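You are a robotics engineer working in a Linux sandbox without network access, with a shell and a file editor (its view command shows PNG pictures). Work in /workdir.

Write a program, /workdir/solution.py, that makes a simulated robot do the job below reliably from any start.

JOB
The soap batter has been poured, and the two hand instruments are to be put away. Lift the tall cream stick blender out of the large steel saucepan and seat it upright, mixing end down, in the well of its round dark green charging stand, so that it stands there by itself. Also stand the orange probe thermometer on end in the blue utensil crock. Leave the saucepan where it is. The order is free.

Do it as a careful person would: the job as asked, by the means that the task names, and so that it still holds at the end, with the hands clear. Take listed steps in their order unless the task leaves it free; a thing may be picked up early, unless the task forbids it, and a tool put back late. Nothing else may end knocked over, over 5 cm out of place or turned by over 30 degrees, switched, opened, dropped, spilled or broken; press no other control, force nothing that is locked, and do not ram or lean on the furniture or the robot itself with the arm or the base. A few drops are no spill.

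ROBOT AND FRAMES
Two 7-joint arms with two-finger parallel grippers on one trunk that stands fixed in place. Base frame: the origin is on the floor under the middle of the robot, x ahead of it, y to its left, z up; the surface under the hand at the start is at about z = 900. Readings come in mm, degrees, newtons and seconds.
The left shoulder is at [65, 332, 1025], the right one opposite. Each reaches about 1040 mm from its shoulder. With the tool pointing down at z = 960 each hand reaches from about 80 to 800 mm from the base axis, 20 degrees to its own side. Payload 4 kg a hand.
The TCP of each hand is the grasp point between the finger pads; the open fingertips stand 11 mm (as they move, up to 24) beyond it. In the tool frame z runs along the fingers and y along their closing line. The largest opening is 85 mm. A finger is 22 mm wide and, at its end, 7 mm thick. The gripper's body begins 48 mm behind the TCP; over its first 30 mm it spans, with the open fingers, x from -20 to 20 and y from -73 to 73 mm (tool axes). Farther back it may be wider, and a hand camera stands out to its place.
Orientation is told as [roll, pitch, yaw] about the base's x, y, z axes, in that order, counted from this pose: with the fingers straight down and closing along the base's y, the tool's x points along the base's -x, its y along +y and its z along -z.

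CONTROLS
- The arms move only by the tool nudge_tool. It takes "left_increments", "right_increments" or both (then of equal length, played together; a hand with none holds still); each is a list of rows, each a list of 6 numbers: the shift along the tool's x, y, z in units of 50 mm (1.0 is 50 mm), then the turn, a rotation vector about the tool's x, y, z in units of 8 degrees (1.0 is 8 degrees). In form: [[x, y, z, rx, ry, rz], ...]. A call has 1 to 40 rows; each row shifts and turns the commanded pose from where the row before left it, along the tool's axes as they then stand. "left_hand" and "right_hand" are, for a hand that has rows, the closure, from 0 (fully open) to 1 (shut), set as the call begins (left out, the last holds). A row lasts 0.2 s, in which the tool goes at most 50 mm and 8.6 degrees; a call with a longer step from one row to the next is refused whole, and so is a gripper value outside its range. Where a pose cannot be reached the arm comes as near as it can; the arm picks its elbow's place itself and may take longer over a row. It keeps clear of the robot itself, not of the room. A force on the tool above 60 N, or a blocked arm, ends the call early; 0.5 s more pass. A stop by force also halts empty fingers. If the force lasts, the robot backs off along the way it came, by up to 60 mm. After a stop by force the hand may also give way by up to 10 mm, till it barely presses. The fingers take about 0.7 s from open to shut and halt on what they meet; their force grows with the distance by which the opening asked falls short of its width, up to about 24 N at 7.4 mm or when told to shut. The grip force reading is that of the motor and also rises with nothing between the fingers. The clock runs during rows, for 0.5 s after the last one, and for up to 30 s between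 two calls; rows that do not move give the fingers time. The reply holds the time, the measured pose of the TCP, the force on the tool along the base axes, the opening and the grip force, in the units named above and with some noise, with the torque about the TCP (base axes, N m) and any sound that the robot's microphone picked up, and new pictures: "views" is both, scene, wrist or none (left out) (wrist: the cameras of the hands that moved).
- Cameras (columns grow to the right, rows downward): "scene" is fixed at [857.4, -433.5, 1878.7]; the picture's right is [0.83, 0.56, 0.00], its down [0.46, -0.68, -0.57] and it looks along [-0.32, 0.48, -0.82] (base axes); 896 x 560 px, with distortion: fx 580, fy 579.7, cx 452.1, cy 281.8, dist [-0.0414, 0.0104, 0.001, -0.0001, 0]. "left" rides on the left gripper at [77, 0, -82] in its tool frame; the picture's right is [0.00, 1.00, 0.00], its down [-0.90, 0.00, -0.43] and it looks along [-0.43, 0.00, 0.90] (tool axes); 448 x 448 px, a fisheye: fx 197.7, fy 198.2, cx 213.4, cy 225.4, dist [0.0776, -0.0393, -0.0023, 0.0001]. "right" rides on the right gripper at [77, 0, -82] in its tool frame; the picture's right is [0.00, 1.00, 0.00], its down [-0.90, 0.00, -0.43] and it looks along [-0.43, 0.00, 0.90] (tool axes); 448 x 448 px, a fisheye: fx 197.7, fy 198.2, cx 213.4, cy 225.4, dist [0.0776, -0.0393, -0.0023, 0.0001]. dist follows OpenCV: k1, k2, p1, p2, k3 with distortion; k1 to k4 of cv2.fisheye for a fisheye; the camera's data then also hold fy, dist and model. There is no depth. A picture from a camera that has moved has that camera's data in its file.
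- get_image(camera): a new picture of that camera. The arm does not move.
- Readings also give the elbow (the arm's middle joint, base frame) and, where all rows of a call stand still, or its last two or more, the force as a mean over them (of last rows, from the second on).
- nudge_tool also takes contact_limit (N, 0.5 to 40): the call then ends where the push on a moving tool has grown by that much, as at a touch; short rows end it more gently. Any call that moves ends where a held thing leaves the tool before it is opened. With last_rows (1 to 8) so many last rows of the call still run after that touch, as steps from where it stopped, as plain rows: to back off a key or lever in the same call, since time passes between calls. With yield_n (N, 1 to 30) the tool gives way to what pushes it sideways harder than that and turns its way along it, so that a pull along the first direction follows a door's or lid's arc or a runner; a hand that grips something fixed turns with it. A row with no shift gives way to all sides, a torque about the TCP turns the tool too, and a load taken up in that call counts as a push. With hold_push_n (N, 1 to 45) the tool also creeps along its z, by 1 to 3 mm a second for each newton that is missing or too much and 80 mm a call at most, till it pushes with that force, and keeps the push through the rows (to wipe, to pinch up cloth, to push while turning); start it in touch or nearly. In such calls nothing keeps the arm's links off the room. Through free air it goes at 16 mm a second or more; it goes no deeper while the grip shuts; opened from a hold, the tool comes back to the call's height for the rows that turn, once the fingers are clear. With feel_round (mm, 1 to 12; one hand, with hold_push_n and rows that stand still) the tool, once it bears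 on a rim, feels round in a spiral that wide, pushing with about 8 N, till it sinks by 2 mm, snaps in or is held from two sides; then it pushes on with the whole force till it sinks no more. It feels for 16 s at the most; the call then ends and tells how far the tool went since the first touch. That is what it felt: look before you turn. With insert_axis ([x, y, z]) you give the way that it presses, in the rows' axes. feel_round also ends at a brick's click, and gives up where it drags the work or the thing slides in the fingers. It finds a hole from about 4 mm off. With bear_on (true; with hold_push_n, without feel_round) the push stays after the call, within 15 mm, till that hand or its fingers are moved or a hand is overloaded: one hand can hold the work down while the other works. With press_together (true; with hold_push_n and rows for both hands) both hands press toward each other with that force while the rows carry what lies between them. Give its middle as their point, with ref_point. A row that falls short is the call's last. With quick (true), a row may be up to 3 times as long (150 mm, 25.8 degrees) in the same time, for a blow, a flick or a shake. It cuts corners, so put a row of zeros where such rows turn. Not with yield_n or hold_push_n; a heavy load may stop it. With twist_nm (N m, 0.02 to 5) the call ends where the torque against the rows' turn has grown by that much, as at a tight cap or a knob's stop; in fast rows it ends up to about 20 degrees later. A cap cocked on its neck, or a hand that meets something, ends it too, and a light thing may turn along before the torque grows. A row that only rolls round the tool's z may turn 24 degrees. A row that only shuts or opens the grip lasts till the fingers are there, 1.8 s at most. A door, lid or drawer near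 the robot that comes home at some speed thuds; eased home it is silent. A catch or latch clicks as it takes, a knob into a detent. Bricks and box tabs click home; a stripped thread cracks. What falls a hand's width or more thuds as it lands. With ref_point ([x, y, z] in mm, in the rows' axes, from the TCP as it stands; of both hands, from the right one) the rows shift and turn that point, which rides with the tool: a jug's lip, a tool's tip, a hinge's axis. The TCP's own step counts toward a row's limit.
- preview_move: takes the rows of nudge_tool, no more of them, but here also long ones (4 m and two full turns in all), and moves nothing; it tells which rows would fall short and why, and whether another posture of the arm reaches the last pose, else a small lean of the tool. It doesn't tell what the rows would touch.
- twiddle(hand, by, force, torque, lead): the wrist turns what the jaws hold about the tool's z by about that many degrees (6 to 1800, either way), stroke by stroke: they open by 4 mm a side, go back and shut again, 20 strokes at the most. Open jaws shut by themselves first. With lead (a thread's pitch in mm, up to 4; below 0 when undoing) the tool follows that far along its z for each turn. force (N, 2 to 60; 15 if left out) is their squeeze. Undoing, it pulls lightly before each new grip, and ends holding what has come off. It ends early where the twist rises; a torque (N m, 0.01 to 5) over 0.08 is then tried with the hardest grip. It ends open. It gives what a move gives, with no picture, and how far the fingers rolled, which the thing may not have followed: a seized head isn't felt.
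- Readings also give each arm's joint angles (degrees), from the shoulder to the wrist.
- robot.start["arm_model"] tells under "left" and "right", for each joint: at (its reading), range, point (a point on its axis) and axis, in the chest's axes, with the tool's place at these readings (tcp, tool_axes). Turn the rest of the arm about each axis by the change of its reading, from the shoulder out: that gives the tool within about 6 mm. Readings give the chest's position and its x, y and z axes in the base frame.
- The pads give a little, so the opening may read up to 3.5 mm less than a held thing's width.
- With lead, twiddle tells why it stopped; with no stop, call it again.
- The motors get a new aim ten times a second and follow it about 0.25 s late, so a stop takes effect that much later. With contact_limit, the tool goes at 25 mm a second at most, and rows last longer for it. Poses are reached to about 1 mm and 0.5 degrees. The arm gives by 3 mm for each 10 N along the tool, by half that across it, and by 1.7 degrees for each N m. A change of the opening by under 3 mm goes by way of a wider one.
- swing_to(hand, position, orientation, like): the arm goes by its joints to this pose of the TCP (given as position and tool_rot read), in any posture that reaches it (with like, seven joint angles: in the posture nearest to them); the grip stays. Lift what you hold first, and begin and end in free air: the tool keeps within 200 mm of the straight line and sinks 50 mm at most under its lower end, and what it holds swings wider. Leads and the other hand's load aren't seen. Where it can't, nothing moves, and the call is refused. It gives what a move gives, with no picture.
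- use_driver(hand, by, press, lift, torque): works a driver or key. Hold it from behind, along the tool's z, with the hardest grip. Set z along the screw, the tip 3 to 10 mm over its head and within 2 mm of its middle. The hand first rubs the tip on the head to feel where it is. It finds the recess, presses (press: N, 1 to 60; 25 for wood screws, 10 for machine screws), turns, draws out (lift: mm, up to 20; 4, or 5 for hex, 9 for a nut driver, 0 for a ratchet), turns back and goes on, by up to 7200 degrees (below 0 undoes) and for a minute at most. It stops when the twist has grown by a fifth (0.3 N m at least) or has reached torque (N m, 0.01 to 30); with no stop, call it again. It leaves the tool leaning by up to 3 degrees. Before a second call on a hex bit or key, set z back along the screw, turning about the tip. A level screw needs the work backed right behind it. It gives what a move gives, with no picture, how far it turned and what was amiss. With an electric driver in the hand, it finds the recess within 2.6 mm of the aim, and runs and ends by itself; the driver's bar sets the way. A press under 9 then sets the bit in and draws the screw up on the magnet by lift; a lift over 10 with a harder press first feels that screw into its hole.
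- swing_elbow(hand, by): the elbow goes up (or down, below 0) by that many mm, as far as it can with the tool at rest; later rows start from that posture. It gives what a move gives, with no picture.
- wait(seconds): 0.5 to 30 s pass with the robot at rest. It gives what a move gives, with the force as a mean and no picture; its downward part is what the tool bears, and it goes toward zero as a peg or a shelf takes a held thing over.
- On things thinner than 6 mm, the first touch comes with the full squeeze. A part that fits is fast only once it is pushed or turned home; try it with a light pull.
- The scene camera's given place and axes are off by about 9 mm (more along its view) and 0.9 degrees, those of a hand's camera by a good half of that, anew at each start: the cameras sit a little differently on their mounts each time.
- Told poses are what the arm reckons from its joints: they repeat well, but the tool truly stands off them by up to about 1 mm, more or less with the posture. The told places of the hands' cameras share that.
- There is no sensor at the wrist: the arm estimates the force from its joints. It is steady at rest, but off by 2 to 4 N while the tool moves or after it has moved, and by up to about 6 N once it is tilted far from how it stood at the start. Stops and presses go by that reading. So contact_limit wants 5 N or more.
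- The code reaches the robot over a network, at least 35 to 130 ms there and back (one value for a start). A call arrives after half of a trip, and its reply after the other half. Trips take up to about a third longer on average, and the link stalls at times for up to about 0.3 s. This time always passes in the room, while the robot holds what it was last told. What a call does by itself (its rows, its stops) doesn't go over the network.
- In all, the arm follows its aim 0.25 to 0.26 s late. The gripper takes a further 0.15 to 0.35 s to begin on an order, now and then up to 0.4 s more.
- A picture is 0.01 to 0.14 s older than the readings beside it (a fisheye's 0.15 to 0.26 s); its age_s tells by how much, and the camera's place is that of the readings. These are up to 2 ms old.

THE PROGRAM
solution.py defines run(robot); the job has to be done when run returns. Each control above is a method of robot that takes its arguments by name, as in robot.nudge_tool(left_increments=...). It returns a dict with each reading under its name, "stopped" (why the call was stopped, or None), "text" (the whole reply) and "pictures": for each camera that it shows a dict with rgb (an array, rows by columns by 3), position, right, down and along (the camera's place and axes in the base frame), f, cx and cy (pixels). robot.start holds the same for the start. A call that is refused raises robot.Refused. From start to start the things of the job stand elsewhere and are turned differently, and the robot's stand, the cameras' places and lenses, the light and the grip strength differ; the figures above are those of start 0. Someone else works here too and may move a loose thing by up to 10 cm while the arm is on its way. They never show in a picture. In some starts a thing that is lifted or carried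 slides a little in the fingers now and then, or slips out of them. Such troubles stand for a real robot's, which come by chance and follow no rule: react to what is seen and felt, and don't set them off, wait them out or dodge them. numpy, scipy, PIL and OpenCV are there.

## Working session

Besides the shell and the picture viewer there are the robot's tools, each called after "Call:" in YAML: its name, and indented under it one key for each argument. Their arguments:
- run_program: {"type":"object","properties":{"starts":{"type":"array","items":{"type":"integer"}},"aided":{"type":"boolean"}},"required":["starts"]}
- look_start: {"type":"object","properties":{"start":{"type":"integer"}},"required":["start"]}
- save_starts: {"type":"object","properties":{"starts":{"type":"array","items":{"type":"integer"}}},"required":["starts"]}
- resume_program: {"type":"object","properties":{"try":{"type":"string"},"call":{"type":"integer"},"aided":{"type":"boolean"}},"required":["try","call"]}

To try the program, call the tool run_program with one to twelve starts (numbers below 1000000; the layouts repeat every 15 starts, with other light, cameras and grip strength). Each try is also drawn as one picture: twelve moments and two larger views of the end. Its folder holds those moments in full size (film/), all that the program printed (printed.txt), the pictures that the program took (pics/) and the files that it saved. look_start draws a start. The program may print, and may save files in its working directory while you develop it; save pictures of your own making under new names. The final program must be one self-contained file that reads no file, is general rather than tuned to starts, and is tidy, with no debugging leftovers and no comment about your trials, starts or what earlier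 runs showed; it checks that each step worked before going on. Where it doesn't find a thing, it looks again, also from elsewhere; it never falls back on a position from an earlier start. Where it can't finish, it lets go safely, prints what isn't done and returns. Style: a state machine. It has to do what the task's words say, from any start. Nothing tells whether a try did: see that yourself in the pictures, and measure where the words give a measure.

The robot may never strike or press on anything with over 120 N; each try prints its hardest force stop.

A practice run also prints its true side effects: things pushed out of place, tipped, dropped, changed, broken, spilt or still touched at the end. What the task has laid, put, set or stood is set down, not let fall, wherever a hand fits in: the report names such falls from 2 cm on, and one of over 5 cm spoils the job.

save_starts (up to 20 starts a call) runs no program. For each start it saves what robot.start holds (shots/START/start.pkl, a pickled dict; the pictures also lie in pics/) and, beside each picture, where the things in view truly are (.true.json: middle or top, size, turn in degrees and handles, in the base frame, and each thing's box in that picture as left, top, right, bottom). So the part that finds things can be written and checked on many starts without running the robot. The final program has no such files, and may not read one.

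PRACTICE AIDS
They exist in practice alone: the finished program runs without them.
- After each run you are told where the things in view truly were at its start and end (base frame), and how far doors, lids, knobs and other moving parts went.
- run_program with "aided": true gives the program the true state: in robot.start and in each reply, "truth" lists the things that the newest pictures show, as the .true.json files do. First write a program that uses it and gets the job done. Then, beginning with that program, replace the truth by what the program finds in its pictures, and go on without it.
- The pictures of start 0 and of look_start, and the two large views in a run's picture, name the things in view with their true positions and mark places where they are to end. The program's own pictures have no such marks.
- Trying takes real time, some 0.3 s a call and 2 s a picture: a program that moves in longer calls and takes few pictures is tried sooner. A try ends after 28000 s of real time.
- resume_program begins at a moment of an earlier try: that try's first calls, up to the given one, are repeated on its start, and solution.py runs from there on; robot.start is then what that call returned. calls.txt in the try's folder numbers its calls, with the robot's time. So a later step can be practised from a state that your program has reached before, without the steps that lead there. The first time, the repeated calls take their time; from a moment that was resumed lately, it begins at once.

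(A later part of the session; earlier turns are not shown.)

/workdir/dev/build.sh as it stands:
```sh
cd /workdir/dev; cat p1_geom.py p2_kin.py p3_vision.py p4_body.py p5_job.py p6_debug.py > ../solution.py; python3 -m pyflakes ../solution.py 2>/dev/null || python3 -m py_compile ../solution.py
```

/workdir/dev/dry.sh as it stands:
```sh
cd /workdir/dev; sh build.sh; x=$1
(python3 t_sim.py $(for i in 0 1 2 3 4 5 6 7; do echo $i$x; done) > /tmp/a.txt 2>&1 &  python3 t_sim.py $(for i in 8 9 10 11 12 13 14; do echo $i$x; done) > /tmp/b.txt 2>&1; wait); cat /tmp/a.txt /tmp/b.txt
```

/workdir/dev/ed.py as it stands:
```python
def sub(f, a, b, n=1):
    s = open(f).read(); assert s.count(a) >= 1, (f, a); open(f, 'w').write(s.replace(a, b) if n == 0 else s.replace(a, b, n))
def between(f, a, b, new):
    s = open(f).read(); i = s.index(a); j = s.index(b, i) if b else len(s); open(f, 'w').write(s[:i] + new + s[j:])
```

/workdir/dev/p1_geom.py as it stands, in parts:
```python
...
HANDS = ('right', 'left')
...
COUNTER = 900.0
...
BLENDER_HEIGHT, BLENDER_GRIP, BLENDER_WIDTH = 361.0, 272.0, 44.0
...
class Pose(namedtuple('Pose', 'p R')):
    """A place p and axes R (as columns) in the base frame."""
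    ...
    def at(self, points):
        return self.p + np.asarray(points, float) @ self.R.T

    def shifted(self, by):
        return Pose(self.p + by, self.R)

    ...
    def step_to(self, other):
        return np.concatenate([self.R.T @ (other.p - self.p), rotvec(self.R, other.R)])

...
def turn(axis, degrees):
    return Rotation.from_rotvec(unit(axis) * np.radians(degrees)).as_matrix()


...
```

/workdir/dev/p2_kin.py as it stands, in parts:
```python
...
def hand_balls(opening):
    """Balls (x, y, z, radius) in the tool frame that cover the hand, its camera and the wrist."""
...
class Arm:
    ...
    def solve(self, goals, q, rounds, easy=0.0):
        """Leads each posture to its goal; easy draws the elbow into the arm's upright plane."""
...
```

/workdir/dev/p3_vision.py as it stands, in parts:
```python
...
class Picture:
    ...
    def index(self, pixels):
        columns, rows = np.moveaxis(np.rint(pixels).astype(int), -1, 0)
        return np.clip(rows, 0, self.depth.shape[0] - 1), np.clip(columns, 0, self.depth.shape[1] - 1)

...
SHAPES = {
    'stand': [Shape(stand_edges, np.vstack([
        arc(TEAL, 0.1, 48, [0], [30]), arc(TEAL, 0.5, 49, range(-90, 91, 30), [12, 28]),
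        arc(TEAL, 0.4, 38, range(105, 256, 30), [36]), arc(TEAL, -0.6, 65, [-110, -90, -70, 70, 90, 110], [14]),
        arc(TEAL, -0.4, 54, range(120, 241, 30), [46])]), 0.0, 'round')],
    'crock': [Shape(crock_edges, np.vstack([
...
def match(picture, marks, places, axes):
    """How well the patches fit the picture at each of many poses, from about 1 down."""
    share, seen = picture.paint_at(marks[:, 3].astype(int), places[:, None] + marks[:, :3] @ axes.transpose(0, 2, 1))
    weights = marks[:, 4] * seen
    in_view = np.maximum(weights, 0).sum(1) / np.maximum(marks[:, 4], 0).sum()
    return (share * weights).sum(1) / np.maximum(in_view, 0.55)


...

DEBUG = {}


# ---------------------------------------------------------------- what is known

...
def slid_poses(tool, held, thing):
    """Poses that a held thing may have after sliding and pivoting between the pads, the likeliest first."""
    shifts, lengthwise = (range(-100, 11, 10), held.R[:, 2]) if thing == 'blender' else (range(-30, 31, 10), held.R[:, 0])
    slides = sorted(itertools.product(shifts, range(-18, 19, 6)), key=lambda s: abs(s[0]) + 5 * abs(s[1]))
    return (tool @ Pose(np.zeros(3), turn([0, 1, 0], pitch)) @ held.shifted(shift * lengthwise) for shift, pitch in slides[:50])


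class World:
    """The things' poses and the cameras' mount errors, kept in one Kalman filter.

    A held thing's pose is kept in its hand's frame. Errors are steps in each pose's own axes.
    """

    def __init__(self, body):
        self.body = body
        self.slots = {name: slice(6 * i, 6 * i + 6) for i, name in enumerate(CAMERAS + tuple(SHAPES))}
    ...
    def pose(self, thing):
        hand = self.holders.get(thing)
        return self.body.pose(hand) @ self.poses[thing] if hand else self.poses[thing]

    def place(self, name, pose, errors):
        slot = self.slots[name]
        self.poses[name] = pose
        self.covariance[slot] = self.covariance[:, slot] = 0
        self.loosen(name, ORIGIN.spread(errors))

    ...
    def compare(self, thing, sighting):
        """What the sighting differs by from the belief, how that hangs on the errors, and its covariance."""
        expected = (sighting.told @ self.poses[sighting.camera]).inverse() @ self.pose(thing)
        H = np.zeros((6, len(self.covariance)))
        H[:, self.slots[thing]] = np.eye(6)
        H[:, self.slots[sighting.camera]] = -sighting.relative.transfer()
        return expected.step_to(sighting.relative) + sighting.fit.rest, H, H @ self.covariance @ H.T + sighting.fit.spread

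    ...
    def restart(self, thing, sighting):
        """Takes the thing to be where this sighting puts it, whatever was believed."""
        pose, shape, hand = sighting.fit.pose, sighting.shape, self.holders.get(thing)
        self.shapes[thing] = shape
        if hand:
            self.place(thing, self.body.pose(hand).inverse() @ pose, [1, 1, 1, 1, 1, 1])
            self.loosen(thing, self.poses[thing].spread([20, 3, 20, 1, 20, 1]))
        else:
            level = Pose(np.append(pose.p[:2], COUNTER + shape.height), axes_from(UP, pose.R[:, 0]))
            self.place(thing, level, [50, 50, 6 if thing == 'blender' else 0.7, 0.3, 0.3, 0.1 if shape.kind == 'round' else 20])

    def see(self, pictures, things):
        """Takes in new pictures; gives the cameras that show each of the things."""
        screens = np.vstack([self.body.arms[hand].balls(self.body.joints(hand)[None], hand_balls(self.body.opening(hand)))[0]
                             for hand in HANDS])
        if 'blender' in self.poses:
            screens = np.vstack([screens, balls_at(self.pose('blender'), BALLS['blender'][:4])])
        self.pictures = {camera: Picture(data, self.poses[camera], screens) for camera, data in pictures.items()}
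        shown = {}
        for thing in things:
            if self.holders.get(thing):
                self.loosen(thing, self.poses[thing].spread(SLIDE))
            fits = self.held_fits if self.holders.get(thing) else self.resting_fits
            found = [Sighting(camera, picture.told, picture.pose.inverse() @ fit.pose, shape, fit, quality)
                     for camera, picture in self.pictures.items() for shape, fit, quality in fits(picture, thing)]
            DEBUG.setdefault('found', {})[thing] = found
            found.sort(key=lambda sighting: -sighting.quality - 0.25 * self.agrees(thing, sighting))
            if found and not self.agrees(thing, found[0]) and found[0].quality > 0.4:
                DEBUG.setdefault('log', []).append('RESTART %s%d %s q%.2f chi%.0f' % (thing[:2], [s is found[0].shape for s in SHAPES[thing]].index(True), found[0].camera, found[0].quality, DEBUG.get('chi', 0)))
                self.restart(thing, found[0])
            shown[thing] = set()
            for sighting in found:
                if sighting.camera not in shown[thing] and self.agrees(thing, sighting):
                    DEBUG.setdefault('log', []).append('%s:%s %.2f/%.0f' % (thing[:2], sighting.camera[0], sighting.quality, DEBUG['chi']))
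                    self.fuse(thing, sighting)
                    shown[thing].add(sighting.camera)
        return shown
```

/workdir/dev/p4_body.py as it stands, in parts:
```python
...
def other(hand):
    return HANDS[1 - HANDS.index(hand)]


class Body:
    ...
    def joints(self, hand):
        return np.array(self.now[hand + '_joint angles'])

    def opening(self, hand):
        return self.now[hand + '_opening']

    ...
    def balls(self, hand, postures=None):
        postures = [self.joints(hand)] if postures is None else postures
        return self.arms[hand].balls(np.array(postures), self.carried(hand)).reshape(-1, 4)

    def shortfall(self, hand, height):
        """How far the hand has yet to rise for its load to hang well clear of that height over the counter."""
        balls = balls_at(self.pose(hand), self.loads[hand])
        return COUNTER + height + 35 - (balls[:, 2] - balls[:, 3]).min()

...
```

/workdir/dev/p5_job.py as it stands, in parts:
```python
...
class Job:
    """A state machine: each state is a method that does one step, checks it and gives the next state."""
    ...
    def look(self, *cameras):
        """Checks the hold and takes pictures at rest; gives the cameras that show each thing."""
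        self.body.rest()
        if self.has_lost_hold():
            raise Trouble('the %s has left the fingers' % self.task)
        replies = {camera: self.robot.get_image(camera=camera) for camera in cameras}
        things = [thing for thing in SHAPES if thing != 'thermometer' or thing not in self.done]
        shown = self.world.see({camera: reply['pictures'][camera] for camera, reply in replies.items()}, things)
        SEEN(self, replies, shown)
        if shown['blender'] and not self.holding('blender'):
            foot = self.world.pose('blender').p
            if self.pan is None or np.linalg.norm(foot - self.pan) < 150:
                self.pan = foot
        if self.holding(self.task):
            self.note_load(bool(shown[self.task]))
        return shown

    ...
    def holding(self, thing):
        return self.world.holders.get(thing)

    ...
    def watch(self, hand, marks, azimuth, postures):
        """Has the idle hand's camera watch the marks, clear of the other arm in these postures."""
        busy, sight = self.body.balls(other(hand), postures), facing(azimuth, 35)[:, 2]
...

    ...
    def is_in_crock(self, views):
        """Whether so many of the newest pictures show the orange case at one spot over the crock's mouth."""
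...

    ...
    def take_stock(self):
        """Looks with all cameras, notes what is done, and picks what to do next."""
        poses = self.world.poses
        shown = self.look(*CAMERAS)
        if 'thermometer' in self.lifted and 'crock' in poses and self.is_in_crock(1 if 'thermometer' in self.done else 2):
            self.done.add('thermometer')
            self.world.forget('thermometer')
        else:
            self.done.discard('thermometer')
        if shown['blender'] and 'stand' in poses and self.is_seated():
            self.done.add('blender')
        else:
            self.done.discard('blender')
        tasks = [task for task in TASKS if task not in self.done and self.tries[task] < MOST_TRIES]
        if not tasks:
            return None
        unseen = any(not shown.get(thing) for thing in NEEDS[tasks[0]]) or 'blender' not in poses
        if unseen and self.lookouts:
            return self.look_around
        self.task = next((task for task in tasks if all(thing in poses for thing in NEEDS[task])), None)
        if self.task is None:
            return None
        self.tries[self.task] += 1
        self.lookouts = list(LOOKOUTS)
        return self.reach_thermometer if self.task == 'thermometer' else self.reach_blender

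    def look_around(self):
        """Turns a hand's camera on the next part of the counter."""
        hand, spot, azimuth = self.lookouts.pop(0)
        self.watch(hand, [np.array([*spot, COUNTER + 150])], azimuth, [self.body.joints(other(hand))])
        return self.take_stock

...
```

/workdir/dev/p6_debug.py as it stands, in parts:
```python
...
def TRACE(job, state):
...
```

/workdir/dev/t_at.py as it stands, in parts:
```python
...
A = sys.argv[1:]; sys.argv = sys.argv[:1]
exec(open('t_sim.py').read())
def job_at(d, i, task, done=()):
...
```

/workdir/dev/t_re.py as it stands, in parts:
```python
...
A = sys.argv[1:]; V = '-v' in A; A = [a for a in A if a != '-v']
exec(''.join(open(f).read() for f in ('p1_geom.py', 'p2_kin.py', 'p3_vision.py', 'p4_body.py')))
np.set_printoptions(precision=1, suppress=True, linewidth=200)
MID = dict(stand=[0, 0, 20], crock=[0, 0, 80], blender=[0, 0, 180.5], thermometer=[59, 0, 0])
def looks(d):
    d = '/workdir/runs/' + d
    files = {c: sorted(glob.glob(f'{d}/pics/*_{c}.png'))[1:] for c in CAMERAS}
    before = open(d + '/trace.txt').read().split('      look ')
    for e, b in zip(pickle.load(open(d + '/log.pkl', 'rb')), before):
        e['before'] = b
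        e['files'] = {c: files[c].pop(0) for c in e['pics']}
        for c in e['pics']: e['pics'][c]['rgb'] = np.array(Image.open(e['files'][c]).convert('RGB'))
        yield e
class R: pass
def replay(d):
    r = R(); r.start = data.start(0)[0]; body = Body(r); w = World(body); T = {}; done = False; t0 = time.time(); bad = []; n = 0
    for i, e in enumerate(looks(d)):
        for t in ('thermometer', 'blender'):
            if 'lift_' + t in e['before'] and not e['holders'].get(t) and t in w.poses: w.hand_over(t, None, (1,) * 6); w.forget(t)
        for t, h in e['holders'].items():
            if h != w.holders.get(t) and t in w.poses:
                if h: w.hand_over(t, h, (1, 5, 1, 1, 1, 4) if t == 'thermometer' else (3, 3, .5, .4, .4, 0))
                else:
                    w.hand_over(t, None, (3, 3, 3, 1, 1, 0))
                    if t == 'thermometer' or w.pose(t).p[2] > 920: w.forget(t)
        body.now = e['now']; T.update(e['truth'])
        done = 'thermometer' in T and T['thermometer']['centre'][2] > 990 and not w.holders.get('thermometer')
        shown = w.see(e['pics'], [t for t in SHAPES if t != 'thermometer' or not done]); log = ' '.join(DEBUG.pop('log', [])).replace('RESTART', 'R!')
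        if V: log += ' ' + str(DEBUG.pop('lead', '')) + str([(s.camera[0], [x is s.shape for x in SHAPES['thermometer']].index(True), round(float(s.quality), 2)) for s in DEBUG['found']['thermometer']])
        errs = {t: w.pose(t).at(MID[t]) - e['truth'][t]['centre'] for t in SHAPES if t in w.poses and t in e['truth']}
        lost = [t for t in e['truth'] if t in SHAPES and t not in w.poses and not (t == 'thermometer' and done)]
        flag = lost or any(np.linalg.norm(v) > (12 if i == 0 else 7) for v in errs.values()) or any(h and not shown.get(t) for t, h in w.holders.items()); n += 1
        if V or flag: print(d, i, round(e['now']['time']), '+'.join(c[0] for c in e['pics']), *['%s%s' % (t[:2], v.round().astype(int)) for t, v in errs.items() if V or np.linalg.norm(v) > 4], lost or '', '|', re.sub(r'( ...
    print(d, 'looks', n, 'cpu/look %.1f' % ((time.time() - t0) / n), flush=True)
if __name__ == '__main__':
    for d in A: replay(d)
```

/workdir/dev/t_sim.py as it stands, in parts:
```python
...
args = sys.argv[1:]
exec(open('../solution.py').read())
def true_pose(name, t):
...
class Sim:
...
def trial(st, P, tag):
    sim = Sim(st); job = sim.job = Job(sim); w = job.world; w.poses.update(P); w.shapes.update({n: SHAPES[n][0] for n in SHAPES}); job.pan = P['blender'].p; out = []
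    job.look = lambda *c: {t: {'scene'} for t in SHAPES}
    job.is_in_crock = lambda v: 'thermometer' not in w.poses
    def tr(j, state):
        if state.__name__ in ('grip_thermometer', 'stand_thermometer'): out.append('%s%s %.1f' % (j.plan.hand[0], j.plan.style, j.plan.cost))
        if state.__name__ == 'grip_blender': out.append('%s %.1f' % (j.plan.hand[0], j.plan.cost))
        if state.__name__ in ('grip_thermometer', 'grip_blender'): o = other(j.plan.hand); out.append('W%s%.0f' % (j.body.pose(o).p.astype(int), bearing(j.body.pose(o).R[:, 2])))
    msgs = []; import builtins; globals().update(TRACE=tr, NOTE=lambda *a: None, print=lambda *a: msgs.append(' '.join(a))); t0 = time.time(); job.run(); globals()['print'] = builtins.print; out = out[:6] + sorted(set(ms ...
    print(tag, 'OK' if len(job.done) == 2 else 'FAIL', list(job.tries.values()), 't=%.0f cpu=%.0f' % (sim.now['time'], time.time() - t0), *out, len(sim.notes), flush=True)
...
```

```bash
cd /workdir/dev; cp p3_vision.py p3_dbg.py; cat > /tmp/q.py <<'EOF'
from ed import *
import re
for f in ('p3_vision.py', 'p4_body.py', 'p5_job.py'):
    s = open(f).read()
    s = s.replace("DEBUG = {}\n\n\n", "")
    s = ''.join(l for l in s.splitlines(True) if not re.match(r'\s*(DEBUG|NOTE\(|TRACE\(|SEEN\()', l))
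    open(f, 'w').write(s)
f='p5_job.py'
sub(f, '''        self.watch(hand, [np.array([*spot, COUNTER + 150])], azimuth, [self.body.joints(other(hand))])''',
'''        marks = [np.array([*spot, COUNTER + height]) for height in (150, 0, BLENDER_HEIGHT)]
        self.watch(hand, marks, azimuth, [self.body.joints(other(hand))])''')
sub(f, '''        if shown['blender'] and not self.holding('blender'):
            foot = self.world.pose('blender').p
            if self.pan is None or np.linalg.norm(foot - self.pan) < 150:
                self.pan = foot
''', '''        if shown['blender'] and 'blender' not in self.lifted:
            self.pan = self.world.pose('blender').p
''')
sub(f, '''        replies = {camera: self.robot.get_image(camera=camera) for camera in cameras}
''', '''        pictures = {camera: self.robot.get_image(camera=camera)['pictures'][camera] for camera in cameras}
''')
sub(f, "self.world.see({camera: reply['pictures'][camera] for camera, reply in replies.items()}, things)", "self.world.see(pictures, things)")
open('p6_debug.py', 'w').write('''

np.set_printoptions(precision=1, suppress=True, linewidth=200)
import pickle
LOG, EVENTS, REPLIES = [], [], {}
KEYS = {'cordless stick blender': 'blender', "blender's charging stand": 'stand', 'probe thermometer': 'thermometer', 'utensil crock': 'crock'}
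def NOTE(*a): open('trace.txt', 'a').write(' '.join(map(str, a)) + '\\n')
def WRAP(cls, name, before=None, after=None):
    inner = getattr(cls, name)
    def outer(self, *a, **k):
        if before: before(self, *a, **k)
        r = inner(self, *a, **k)
        if after: after(self, r, *a, **k)
        return r
    outer.__name__ = name; setattr(cls, name, outer)
def CHI(w, thing, s):
    miss, _, spread = w.compare(thing, s); return miss @ np.linalg.solve(spread, miss)
WRAP(World, 'fuse', lambda w, t, s: EVENTS.append('%s:%s %.2f/%.0f' % (t[:2], s.camera[0], s.quality, CHI(w, t, s))))
WRAP(World, 'restart', lambda w, t, s: EVENTS.append('R!%s%d' % (t[:2], [x is s.shape for x in SHAPES[t]].index(True))))
def SEEN(job, shown, *cameras):
    replies = {c: REPLIES[c] for c in cameras}
    w = job.world; T = {KEYS.get(t['name']): t for r in replies.values() for t in r.get('truth', [])}; o = []
    for n in SHAPES:
        if n not in w.poses: continue
        p = w.pose(n); c = p.at(dict(stand=[0, 0, 20], crock=[0, 0, 80], blender=[0, 0, 180.5], thermometer=[59, 0, 0])[n])
        o.append('%s%s%s' % (n[:2], 'E' if n in T else '', np.round(c - (T[n]['centre'] if n in T else 0)).astype(int)))
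    NOTE('      look %.0f' % job.body.now['time'], *o, '|', *EVENTS); EVENTS.clear()
    LOG.append(dict(now={k: v for k, v in job.body.now.items() if k not in ('pictures', 'truth', 'text')}, pics={c: {k: v for k, v in r['pictures'][c].items() if k != 'rgb'} for c, r in replies.items()}, truth=T,
                    poses={k: (v.p, v.R) for k, v in w.poses.items()}, holders=dict(w.holders), cov=w.covariance.copy(), shapes={t: [x is s for x in SHAPES[t]].index(True) for t, s in w.shapes.items()}))
    pickle.dump(LOG, open('log.pkl', 'wb'))
WRAP(Job, 'look', after=SEEN)
WRAP(Body, 'touch_down', after=lambda b, r, hand, goal, *a: NOTE('      touch', r, b.pose(hand).p - goal.p))
for NAME in [n for n in vars(Job) if n.endswith(('_thermometer', '_blender')) or n in ('take_stock', 'look_around', 'recover', 'put_back', 'release')]:
    WRAP(Job, NAME, lambda job, n=NAME: NOTE('%.0f %s' % (job.body.now['time'], n), job.plan.hand if job.plan else '', job.plan.style if job.plan and job.task == 'thermometer' else ''))
class SPY:
    def __init__(s, robot): s.robot = robot
    def __getattr__(s, name): return getattr(s.robot, name)
    def get_image(s, camera): REPLIES[camera] = s.robot.get_image(camera=camera); return REPLIES[camera]
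    def swing_to(s, **k):
        try: return s.robot.swing_to(**k)
        except s.robot.Refused as e: NOTE('      REFUSED', np.array(k['like']), str(e)[:80]); raise
def run(robot): Job(SPY(robot)).run()
''')
open('build.sh', 'w').write('''cd /workdir/dev; cat p1_geom.py p2_kin.py p3_vision.py p4_body.py p5_job.py > final.py; python3 -m pyflakes final.py 2>/dev/null || python3 -m py_compile final.py
if [ "$1" = final ]; then cp final.py ../solution.py; else cat final.py p6_debug.py > ../solution.py; fi
''')
sub('t_sim.py', "exec(open('../solution.py').read())", "exec(open('final.py').read()); import pickle; np.set_printoptions(precision=1, suppress=True, linewidth=200)")
sub('t_sim.py', "    msgs = [];", """    for n in ('grip_thermometer', 'stand_thermometer', 'grip_blender'):
        def wrapped(f=getattr(job, n)): tr(job, f); return f()
        wrapped.__name__ = n; setattr(job, n, wrapped)
    msgs = [];""")
sub('t_sim.py', "TRACE=tr, NOTE=lambda *a: None, ", "")
sub('t_re.py', "class R: pass", """class R: pass
s6 = open('p6_debug.py').read(); exec(s6[:s6.index('def SEEN')])""")
sub('t_re.py', "log = ' '.join(DEBUG.pop('log', [])).replace('RESTART', 'R!')", "log = ' '.join(EVENTS); EVENTS.clear()")
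between('t_re.py', "        if V: log +=", "        errs =", "")
sub('t_re.py', "re.sub(r'(st|cr|bl):. \\S+ ?', '', log).replace('np.float32', '').replace('np.float64', '')[:330] if V else log[:150]", "log[:170]")
sub('t_at.py', "    first =", "    w.shapes = {t: SHAPES[t][e.get('shapes', {}).get(t, 0)] for t in SHAPES}\n    first =")
EOF
python3 - < /tmp/q.py; sh build.sh; grep -n "DEBUG\|NOTE\|TRACE\|SEEN" final.py; awk 'length > 120 {print FILENAME": "FNR": "length}' p[1-5]_{geom,kin,vision,body,job}.py 2>/dev/null; python3 t_sim.py 0 12; (python3 t_re.py 013_start11 013_start9 013_start2 & python3 t_re.py 012_start7 013_start8 013_start10; wait)
```

```text
p3_vision.py: 303: 122
p3_vision.py: 305: 128
p3_vision.py: 389: 122
p3_vision.py: 413: 128
p3_vision.py: 417: 125
p5_job.py: 171: 122
0 OK [1, 1] t=95 cpu=4 r(10, -1, 0) 4.3 W[ 508  326 1179]-71 r(100, -4.5) 2.1 l 0.8 W[ 653 -269 1119]74 11
12 OK [1, 1] t=88 cpu=5 l(40, 1, 0) 4.2 W[ 254 -183 1506]37 l(0, -4.5) 1.5 l 2.1 W[ 429 -444 1221]22 11
013_start11 looks 31 cpu/look 0.7
012_start7 1 30 r+s bl[-3  6 -7]  | st:s 0.70/2 st:r 0.49/2 cr:s 0.68/1 bl:s 0.84/2 th:r 0.89/2 th:s 0.80/2
012_start7 2 34 r bl[-4  7 -7] th[-6 94  0]  | st:r 0.65/2 R!th0 th:r 0.77/1
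012_start7 3 39 s+l+r bl[-3  7 -8]  | st:s 0.78/2 st:r 0.78/3 st:l 0.38/10 cr:s 0.49/0 cr:l 0.33/3 bl:s 0.82/1 R!th0 th:r 0.97/2 th:s 0.79/1
012_start7 4 60 r+s bl[-3  8 -8]  | st:r 0.76/5 st:s 0.75/2 cr:s 0.63/1 bl:s 0.83/1 th:r 0.98/2 th:s 0.75/0
012_start7 5 64 r bl[-3  8 -8]  | st:r 0.61/4 th:r 0.88/1
012_start7 6 67 r bl[-4  8 -8]  | st:r 0.62/2 th:r 0.94/2
012_start7 7 80 s+l+r bl[-3  7 -7]  | st:r 0.77/1 st:s 0.77/2 cr:r 0.80/13 cr:s 0.78/2 bl:s 0.82/1 R!th0 th:r 0.97/0 th:s 0.73/0
012_start7 8 97 r+s bl[-3  8 -7]  | st:r 0.78/3 st:s 0.75/2 cr:s 0.59/0 bl:s 0.81/1 th:r 1.06/0 th:s 0.90/0
012_start7 9 101 r bl[-3  8 -7]  | st:r 0.61/4 th:r 1.05/1
012_start7 10 104 r bl[-3  8 -7]  | st:r 0.71/1 th:r 1.05/2
012_start7 looks 28 cpu/look 1.1
013_start9 looks 26 cpu/look 0.8
013_start8 1 31 r+s st[-3  4  0] bl[-6  6 -3]  | st:r 0.96/6 st:s 0.65/4 cr:s 0.32/1 bl:s 0.85/0 th:r 1.04/2 th:s 0.94/0
013_start8 2 36 r+s st[-3  4  0] bl[-6  6 -2]  | st:r 0.96/1 st:s 0.64/3 cr:s 0.38/2 bl:s 0.86/0 th:r 1.14/1 th:s 0.83/0
013_start8 3 39 r+s st[-2  4  0] bl[-5  5 -2]  | st:s 0.66/3 cr:s 0.38/4 bl:s 0.89/0 th:r 1.14/1 th:s 0.76/0
013_start8 looks 21 cpu/look 0.9
013_start2 looks 24 cpu/look 0.6
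013_start10 0 1 s+l+r st[-3  3  0] cr[-6  2  0] bl[-12   7  -6] th[-1  4 -1]  | R!st0 st:r 0.78/2 st:s 0.71/2 R!cr0 cr:s 0.79/1 cr:l 0.76/1 cr:r 0.53/3 R!bl0 bl:s 0.86/2 R!th0 th:s 0.84/1 th:r 0.61/7 th:l 0.48/2
013_start10 1 20 r+s bl[-10   7  -6]  | st:s 0.79/1 cr:s 0.84/1 cr:r 0.44/1 bl:s 0.81/0 th:s 0.84/1 th:r 0.82/3
013_start10 2 25 r+s bl[-10   7  -7]  | st:s 0.80/1 cr:s 0.88/1 bl:s 0.88/0 R!th0 th:s 0.65/2
013_start10 looks 23 cpu/look 0.6
```

```bash
cd /workdir/dev; cat > /tmp/q.py <<'EOF'
from ed import *
f='p3_vision.py'
between(f, "    shifts, lengthwise = (range(-100", "class World:", '''    shifts, axis = (range(-100, 11, 10), 2) if thing == 'blender' else (range(-30, 31, 10), 0)
    slides = sorted(itertools.product(shifts, range(-18, 19, 6)), key=lambda s: abs(s[0]) + 5 * abs(s[1]))
    for shift, pitch in slides[:50]:
        yield tool @ Pose(np.zeros(3), turn([0, 1, 0], pitch)) @ held.shifted(shift * held.R[:, axis])


''')
sub(f, '''        return expected.step_to(sighting.relative) + sighting.fit.rest, H, H @ self.covariance @ H.T + sighting.fit.spread''',
'''        miss = expected.step_to(sighting.relative) + sighting.fit.rest
        return miss, H, H @ self.covariance @ H.T + sighting.fit.spread''')
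sub(f, '''            self.place(thing, level, [50, 50, 6 if thing == 'blender' else 0.7, 0.3, 0.3, 0.1 if shape.kind == 'round' else 20])''',
'''            height, yaw = 6 if thing == 'blender' else 0.7, 0.1 if shape.kind == 'round' else 20
            self.place(thing, level, [50, 50, height, 0.3, 0.3, yaw])''')
sub(f, '''        screens = np.vstack([self.body.arms[hand].balls(self.body.joints(hand)[None], hand_balls(self.body.opening(hand)))[0]
                             for hand in HANDS])
''', '''        screens = np.vstack([self.body.bare_balls(hand) for hand in HANDS])
''')
sub('p4_body.py', '''    def shortfall(self''', '''    def bare_balls(self, hand):
        return self.arms[hand].balls(self.joints(hand)[None], hand_balls(self.opening(hand)))[0]

    def shortfall(self''')
sub('p5_job.py', '''        if 'thermometer' in self.lifted and 'crock' in poses and self.is_in_crock(1 if 'thermometer' in self.done else 2):''',
'''        views = 1 if 'thermometer' in self.done else 2
        if 'thermometer' in self.lifted and 'crock' in poses and self.is_in_crock(views):''')
EOF
python3 - < /tmp/q.py; sh build.sh; awk 'length > 120 {print FILENAME": "FNR": "length}' final.py; python3 t_sim.py 0;  python3 t_re.py 013_start2
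```

```text
0 OK [1, 1] t=95 cpu=3 r(10, -1, 0) 4.3 W[ 508  326 1179]-71 r(100, -4.5) 2.1 l 0.8 W[ 653 -269 1119]74 11
013_start2 looks 24 cpu/look 0.5
```

Call:
run_program:
  starts: [101,102,103,104,105,106,107,108,109,110,111,112]
  aided: true

```text
start 101: the program ran to its end; ended at 162 s after 93 calls; force stops 0; side effects: none; picture: runs/014_start101/film.png
truly, at the start (base frame, mm): cordless stick blender middle [753.0, 386.0, 1085.0], turned 3.0 degrees; blender's charging stand middle [675.0, -107.0, 920.0], turned -90.0 degrees; probe thermometer middle [493.0, -219.0, 909.0], turned -129.0 degrees; utensil crock middle [753.0, 41.0, 980.0], turned -92.0 degrees; saucepan of soap batter middle [682.0, 393.0, 963.0], turned 3.0 degrees; thermometer's on/off key middle [437.0, -287.0, 917.0], slid to -0.0 (shut 0.0, open 2.0)
truly, at the end (base frame, mm): cordless stick blender middle [676.0, -108.0, 1092.0], turned -39.0 degrees; blender's charging stand middle [675.0, -107.0, 920.0], turned -90.0 degrees; probe thermometer middle [724.0, 16.0, 1016.0], turned -137.0 degrees; utensil crock middle [753.0, 41.0, 980.0], turned -92.0 degrees; saucepan of soap batter middle [682.0, 393.0, 963.0], turned 3.0 degrees; blender's run key middle [676.0, -108.0, 1272.0], slid to -0.0 (shut 0.0, open 2.0); blender's charging stand cord middle [736.0, -208.0, 938.0]; blender's charging stand plug middle [829.0, -260.0, 921.0], turned -90.0 degrees
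truly, parts that move: thermometer's on/off key slides from 0 (shut) to 2 (open) mm: -0 at the start, -0 to -0 on the way, -0 at the end; blender's run key slides from 0 (shut) to 2 (open) mm: -0 at the start, -0 to -0 on the way, -0 at the end; kitchen scale tare button slides from 0 (shut) to 2 (open) mm: -0 at the start, -0 to -0 on the way, -0 at the end

start 102: the program ran to its end; ended at 134 s after 87 calls; force stops 0; side effects: none; picture: runs/014_start102/film.png
truly, at the start (base frame, mm): cordless stick blender middle [840.0, 206.0, 1085.0], turned 23.0 degrees; blender's charging stand middle [725.0, -257.0, 920.0], turned -90.0 degrees; probe thermometer middle [524.0, -253.0, 909.0], turned -175.0 degrees; utensil crock middle [478.0, -142.0, 980.0], turned -169.0 degrees; saucepan of soap batter middle [771.0, 187.0, 963.0], turned 23.0 degrees
truly, at the end (base frame, mm): cordless stick blender middle [726.0, -259.0, 1092.0], turned -9.0 degrees; blender's charging stand middle [725.0, -257.0, 920.0], turned -90.0 degrees; probe thermometer middle [514.0, -156.0, 1016.0], turned -29.0 degrees; utensil crock middle [478.0, -142.0, 980.0], turned -169.0 degrees; saucepan of soap batter middle [771.0, 187.0, 963.0], turned 23.0 degrees; blender's run key middle [726.0, -259.0, 1272.0], slid to -0.0 (shut 0.0, open 2.0); blender's charging stand cord middle [786.0, -358.0, 938.0]; blender's charging stand plug middle [879.0, -410.0, 921.0], turned -90.0 degrees
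truly, parts that move: blender's run key slides from 0 (shut) to 2 (open) mm: -0 at the start, -0 to -0 on the way, -0 at the end; thermometer's on/off key slides from 0 (shut) to 2 (open) mm: -0 at the start, -0 to -0 on the way, -0 at the end; kitchen scale tare button slides from 0 (shut) to 2 (open) mm: -0 at the start, -0 to -0 on the way, -0 at the end

start 103: the program ran to its end; ended at 139 s after 94 calls; force stops 0; side effects: none; picture: runs/014_start103/film.png
truly, at the start (base frame, mm): cordless stick blender middle [832.0, 241.0, 1085.0], turned -38.0 degrees; blender's charging stand middle [725.0, -157.0, 920.0], turned -90.0 degrees; probe thermometer middle [684.0, -347.0, 909.0], turned -116.0 degrees; utensil crock middle [474.0, -4.0, 980.0], turned -85.0 degrees; saucepan of soap batter middle [783.0, 293.0, 963.0], turned -38.0 degrees
truly, at the end (base frame, mm): cordless stick blender middle [727.0, -158.0, 1092.0], turned -67.0 degrees; blender's charging stand middle [725.0, -157.0, 920.0], turned -90.0 degrees; probe thermometer middle [510.0, -18.0, 1016.0], turned -19.0 degrees; utensil crock middle [474.0, -4.0, 980.0], turned -85.0 degrees; saucepan of soap batter middle [783.0, 293.0, 963.0], turned -38.0 degrees; blender's run key middle [727.0, -158.0, 1272.0], slid to -0.0 (shut 0.0, open 2.0); blender's charging stand cord middle [786.0, -258.0, 938.0]
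truly, parts that move: thermometer's on/off key slides from 0 (shut) to 2 (open) mm: -0 at the start, -0 to -0 on the way, -0 at the end; blender's run key slides from 0 (shut) to 2 (open) mm: -0 at the start, -0 to -0 on the way, -0 at the end

start 104: the program ran to its end; ended at 146 s after 96 calls; force stops 0; side effects: none; picture: runs/014_start104/film.png
truly, at the start (base frame, mm): cordless stick blender middle [825.0, 265.0, 1085.0], turned -90.0 degrees; blender's charging stand middle [675.0, -107.0, 920.0], turned -90.0 degrees; probe thermometer middle [477.0, -344.0, 909.0], turned 149.0 degrees; utensil crock middle [605.0, 248.0, 980.0], turned 112.0 degrees; saucepan of soap batter middle [835.0, 335.0, 963.0], turned -90.0 degrees; thermometer's on/off key middle [401.0, -299.0, 917.0], slid to -0.0 (shut 0.0, open 2.0)
truly, at the end (base frame, mm): cordless stick blender middle [674.0, -109.0, 1092.0], turned -121.0 degrees; blender's charging stand middle [675.0, -107.0, 920.0], turned -90.0 degrees; probe thermometer middle [576.0, 221.0, 1016.0], turned -138.0 degrees; utensil crock middle [605.0, 248.0, 980.0], turned 112.0 degrees; saucepan of soap batter middle [835.0, 335.0, 963.0], turned -90.0 degrees; blender's run key middle [674.0, -109.0, 1272.0], slid to -0.0 (shut 0.0, open 2.0); blender's charging stand cord middle [736.0, -208.0, 938.0]; blender's charging stand plug middle [829.0, -260.0, 921.0], turned -90.0 degrees
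truly, parts that move: thermometer's on/off key slides from 0 (shut) to 2 (open) mm: -0 at the start, -0 to -0 on the way, -0 at the end; blender's run key slides from 0 (shut) to 2 (open) mm: -0 at the start, -0 to -0 on the way, -0 at the end

start 105: the program ran to its end; ended at 147 s after 89 calls; force stops 0; side effects: none; picture: runs/014_start105/film.png
truly, at the start (base frame, mm): cordless stick blender middle [812.0, 372.0, 1085.0], turned -7.0 degrees; blender's charging stand middle [675.0, -57.0, 920.0], turned -90.0 degrees; probe thermometer middle [486.0, -283.0, 909.0], turned -2.0 degrees; utensil crock middle [461.0, 102.0, 980.0], turned 175.0 degrees; saucepan of soap batter middle [743.0, 391.0, 963.0], turned -7.0 degrees; thermometer's on/off key middle [575.0, -286.0, 917.0], slid to -0.0 (shut 0.0, open 2.0)
truly, at the end (base frame, mm): cordless stick blender middle [676.0, -56.0, 1092.0], turned -41.0 degrees; blender's charging stand middle [675.0, -57.0, 920.0], turned -90.0 degrees; probe thermometer middle [467.0, 65.0, 1016.0], turned -82.0 degrees; utensil crock middle [461.0, 102.0, 980.0], turned 175.0 degrees; saucepan of soap batter middle [743.0, 391.0, 963.0], turned -7.0 degrees; blender's run key middle [676.0, -56.0, 1272.0], slid to -0.0 (shut 0.0, open 2.0); thermometer's on/off key middle [469.0, 48.0, 1103.0], slid to -0.0 (shut 0.0, open 2.0); blender's charging stand cord middle [736.0, -158.0, 938.0]; blender's charging stand plug middle [829.0, -210.0, 921.0], turned -90.0 degrees; whisk middle [950.0, -365.0, 927.0], turned 0.0 degrees; spatula with a wooden handle middle [885.0, -35.0, 906.0], turned -178.0 degrees; ladle middle [910.0, -480.0, 944.0], turned 0.0 degrees
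truly, parts that move: thermometer's on/off key slides from 0 (shut) to 2 (open) mm: -0 at the start, -0 to -0 on the way, -0 at the end; blender's run key slides from 0 (shut) to 2 (open) mm: -0 at the start, -0 to -0 on the way, -0 at the end

start 106: the program ran to its end; ended at 144 s after 93 calls; force stops 0; side effects: none; picture: runs/014_start106/film.png
truly, at the start (base frame, mm): cordless stick blender middle [800.0, 285.0, 1085.0], turned -51.0 degrees; blender's charging stand middle [775.0, -107.0, 920.0], turned -90.0 degrees; probe thermometer middle [633.0, -284.0, 909.0], turned -40.0 degrees; utensil crock middle [549.0, -7.0, 980.0], turned -127.0 degrees; saucepan of soap batter middle [764.0, 346.0, 963.0], turned -51.0 degrees
truly, at the end (base frame, mm): cordless stick blender middle [772.0, -109.0, 1092.0], turned -78.0 degrees; blender's charging stand middle [775.0, -107.0, 920.0], turned -90.0 degrees; probe thermometer middle [543.0, -42.0, 1015.0], turned -101.0 degrees; utensil crock middle [549.0, -7.0, 980.0], turned -127.0 degrees; saucepan of soap batter middle [764.0, 346.0, 963.0], turned -51.0 degrees; blender's run key middle [772.0, -109.0, 1272.0], slid to -0.0 (shut 0.0, open 2.0); thermometer's on/off key middle [539.0, -65.0, 1101.0], slid to -0.0 (shut 0.0, open 2.0); blender's charging stand cord middle [836.0, -208.0, 938.0]
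truly, parts that move: blender's run key slides from 0 (shut) to 2 (open) mm: -0 at the start, -0 to -0 on the way, -0 at the end; thermometer's on/off key slides from 0 (shut) to 2 (open) mm: -0 at the start, -0 to -0 on the way, -0 at the end

start 107: the program ran to its end; ended at 152 s after 93 calls; force stops 0; side effects: none; picture: runs/014_start107/film.png
truly, at the start (base frame, mm): cordless stick blender middle [728.0, 321.0, 1085.0], turned 21.0 degrees; blender's charging stand middle [675.0, -157.0, 920.0], turned -90.0 degrees; probe thermometer middle [471.0, -434.0, 909.0], turned 108.0 degrees; utensil crock middle [694.0, -7.0, 980.0], turned -172.0 degrees; saucepan of soap batter middle [658.0, 305.0, 963.0], turned 21.0 degrees; thermometer's on/off key middle [444.0, -349.0, 917.0], slid to -0.0 (shut 0.0, open 2.0)
truly, at the end (base frame, mm): cordless stick blender middle [674.0, -159.0, 1092.0], turned -16.0 degrees; blender's charging stand middle [675.0, -157.0, 920.0], turned -90.0 degrees; probe thermometer middle [655.0, -6.0, 1016.0], turned 178.0 degrees; utensil crock middle [694.0, -7.0, 980.0], turned -172.0 degrees; saucepan of soap batter middle [658.0, 305.0, 963.0], turned 21.0 degrees; blender's run key middle [674.0, -159.0, 1272.0], slid to -0.0 (shut 0.0, open 2.0); blender's charging stand cord middle [736.0, -258.0, 938.0]
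truly, parts that move: thermometer's on/off key slides from 0 (shut) to 2 (open) mm: -0 at the start, -0 to -0 on the way, -0 at the end; blender's run key slides from 0 (shut) to 2 (open) mm: -0 at the start, -0 to -0 on the way, -0 at the end

start 108: the program ran to its end; ended at 133 s after 88 calls; force stops 0; side effects: none; picture: runs/014_start108/film.png
truly, at the start (base frame, mm): cordless stick blender middle [693.0, 325.0, 1085.0], turned -74.0 degrees; blender's charging stand middle [675.0, -107.0, 920.0], turned -90.0 degrees; probe thermometer middle [423.0, -175.0, 909.0], turned -65.0 degrees; utensil crock middle [640.0, 39.0, 980.0], turned -73.0 degrees; saucepan of soap batter middle [684.0, 396.0, 963.0], turned -74.0 degrees; thermometer's on/off key middle [461.0, -255.0, 917.0], slid to -0.0 (shut 0.0, open 2.0)
truly, at the end (base frame, mm): cordless stick blender middle [674.0, -107.0, 1092.0], turned -109.0 degrees; blender's charging stand middle [675.0, -107.0, 920.0], turned -90.0 degrees; probe thermometer middle [645.0, 35.0, 1000.0], turned 1.0 degrees; utensil crock middle [640.0, 39.0, 980.0], turned -73.0 degrees; saucepan of soap batter middle [684.0, 396.0, 963.0], turned -74.0 degrees; blender's run key middle [674.0, -107.0, 1272.0], slid to -0.0 (shut 0.0, open 2.0); thermometer's on/off key middle [685.0, 36.0, 1079.0], slid to -0.0 (shut 0.0, open 2.0); blender's charging stand cord middle [736.0, -208.0, 938.0]
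truly, parts that move: thermometer's on/off key slides from 0 (shut) to 2 (open) mm: -0 at the start, -0 to -0 on the way, -0 at the end; blender's run key slides from 0 (shut) to 2 (open) mm: -0 at the start, -0 to -0 on the way, -0 at the end

start 109: the program ran to its end; ended at 169 s after 112 calls; force stops 0; side effects: none; picture: runs/014_start109/film.png
truly, at the start (base frame, mm): cordless stick blender middle [773.0, 337.0, 1085.0], turned -76.0 degrees; blender's charging stand middle [675.0, -57.0, 920.0], turned -90.0 degrees; probe thermometer middle [470.0, 125.0, 909.0], turned -40.0 degrees; utensil crock middle [743.0, 103.0, 980.0], turned 151.0 degrees; saucepan of soap batter middle [766.0, 408.0, 963.0], turned -76.0 degrees; thermometer's on/off key middle [538.0, 68.0, 917.0], slid to -0.0 (shut 0.0, open 2.0)
truly, at the end (base frame, mm): cordless stick blender middle [675.0, -57.0, 1092.0], turned -112.0 degrees; blender's charging stand middle [675.0, -57.0, 920.0], turned -90.0 degrees; probe thermometer middle [713.0, 79.0, 1016.0], turned -152.0 degrees; utensil crock middle [743.0, 103.0, 980.0], turned 151.0 degrees; saucepan of soap batter middle [766.0, 408.0, 963.0], turned -76.0 degrees; blender's run key middle [675.0, -57.0, 1272.0], slid to -0.0 (shut 0.0, open 2.0); blender's charging stand cord middle [736.0, -158.0, 938.0]
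truly, parts that move: thermometer's on/off key slides from 0 (shut) to 2 (open) mm: -0 at the start, -0 to -0 on the way, -0 at the end; blender's run key slides from 0 (shut) to 2 (open) mm: -0 at the start, -0 to -0 on the way, -0 at the end
lift_blender: the blender has left the fingers

start 110: the program ran to its end; ended at 295 s after 228 calls; force stops 0; side effects: none; picture: runs/014_start110/film.png
truly, at the start (base frame, mm): cordless stick blender middle [825.0, 265.0, 1085.0], turned -90.0 degrees; blender's charging stand middle [675.0, -107.0, 920.0], turned -90.0 degrees; probe thermometer middle [713.0, -316.0, 909.0], turned -112.0 degrees; utensil crock middle [513.0, 208.0, 980.0], turned -107.0 degrees; saucepan of soap batter middle [835.0, 335.0, 963.0], turned -90.0 degrees
truly, at the end (base frame, mm): cordless stick blender middle [825.0, 265.0, 1085.0], turned -90.0 degrees; blender's charging stand middle [675.0, -107.0, 920.0], turned -90.0 degrees; probe thermometer middle [475.0, 207.0, 1016.0], turned -176.0 degrees; utensil crock middle [513.0, 208.0, 980.0], turned -107.0 degrees; saucepan of soap batter middle [835.0, 335.0, 963.0], turned -90.0 degrees; blender's run key middle [825.0, 265.0, 1265.0], slid to -0.0 (shut 0.0, open 2.0); blender's charging stand cord middle [736.0, -208.0, 938.0]
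truly, parts that move: blender's run key slides from 0 (shut) to 2 (open) mm: -0 at the start, -0 to -0 on the way, -0 at the end; thermometer's on/off key slides from 0 (shut) to 2 (open) mm: -0 at the start, -0 to -0 on the way, -0 at the end
stand_thermometer: the tip did not come to the floor of the crock
stand_thermometer: the tip did not come to the floor of the crock
grip_blender: the blender is not seen where it stood
grip_blender: the blender is not seen where it stood
grip_blender: the blender is not seen where it stood
grip_blender: the blender is not seen where it stood
grip_blender: the blender is not seen where it stood
grip_blender: the blender is not seen where it stood
grip_blender: the blender is not seen where it stood
grip_blender: the blender is not seen where it stood
Not done: the blender is not seated in its stand

start 111: the program ran to its end; ended at 136 s after 87 calls; force stops 0; side effects: none; picture: runs/014_start111/film.png
truly, at the start (base frame, mm): cordless stick blender middle [707.0, 360.0, 1085.0], turned -19.0 degrees; blender's charging stand middle [625.0, -107.0, 920.0], turned -90.0 degrees; probe thermometer middle [483.0, -160.0, 909.0], turned -85.0 degrees; utensil crock middle [633.0, 72.0, 980.0], turned 22.0 degrees; saucepan of soap batter middle [644.0, 393.0, 963.0], turned -19.0 degrees; thermometer's on/off key middle [491.0, -248.0, 917.0], slid to -0.0 (shut 0.0, open 2.0); blender's run key middle [707.0, 360.0, 1265.0], slid to -0.0 (shut 0.0, open 2.0)
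truly, at the end (base frame, mm): cordless stick blender middle [627.0, -107.0, 1092.0], turned -60.0 degrees; blender's charging stand middle [625.0, -107.0, 920.0], turned -90.0 degrees; probe thermometer middle [671.0, 73.0, 1016.0], turned 2.0 degrees; utensil crock middle [633.0, 72.0, 980.0], turned 22.0 degrees; saucepan of soap batter middle [644.0, 393.0, 963.0], turned -19.0 degrees; blender's run key middle [627.0, -107.0, 1272.0], slid to -0.0 (shut 0.0, open 2.0); blender's charging stand cord middle [686.0, -208.0, 938.0]
truly, parts that move: thermometer's on/off key slides from 0 (shut) to 2 (open) mm: -0 at the start, -0 to -0 on the way, -0 at the end; blender's run key slides from 0 (shut) to 2 (open) mm: -0 at the start, -0 to -0 on the way, -0 at the end; kitchen scale tare button slides from 0 (shut) to 2 (open) mm: -0 at the start, -0 to -0 on the way, -0 at the end

start 112: the program ran to its end; ended at 137 s after 89 calls; force stops 0; side effects: none; picture: runs/014_start112/film.png
truly, at the start (base frame, mm): cordless stick blender middle [825.0, 215.0, 1085.0], turned -90.0 degrees; blender's charging stand middle [675.0, -157.0, 920.0], turned -90.0 degrees; probe thermometer middle [544.0, -264.0, 909.0], turned 93.0 degrees; utensil crock middle [506.0, 101.0, 980.0], turned 166.0 degrees; saucepan of soap batter middle [835.0, 285.0, 963.0], turned -90.0 degrees; thermometer's on/off key middle [539.0, -175.0, 917.0], slid to -0.0 (shut 0.0, open 2.0)
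truly, at the end (base frame, mm): cordless stick blender middle [674.0, -155.0, 1092.0], turned -120.0 degrees; blender's charging stand middle [675.0, -157.0, 920.0], turned -90.0 degrees; probe thermometer middle [499.0, 139.0, 1016.0], turned 99.0 degrees; utensil crock middle [506.0, 101.0, 980.0], turned 166.0 degrees; saucepan of soap batter middle [835.0, 285.0, 963.0], turned -90.0 degrees; blender's run key middle [674.0, -155.0, 1272.0], slid to -0.0 (shut 0.0, open 2.0); thermometer's on/off key middle [499.0, 138.0, 1105.0], slid to -0.0 (shut 0.0, open 2.0); blender's charging stand cord middle [736.0, -258.0, 938.0]
truly, parts that move: thermometer's on/off key slides from 0 (shut) to 2 (open) mm: -0 at the start, -0 to -0 on the way, -0 at the end; blender's run key slides from 0 (shut) to 2 (open) mm: -0 at the start, -0 to -0 on the way, -0 at the end; kitchen scale tare button slides from 0 (shut) to 2 (open) mm: -0 at the start, -0 to -0 on the way, -0 at the end
```

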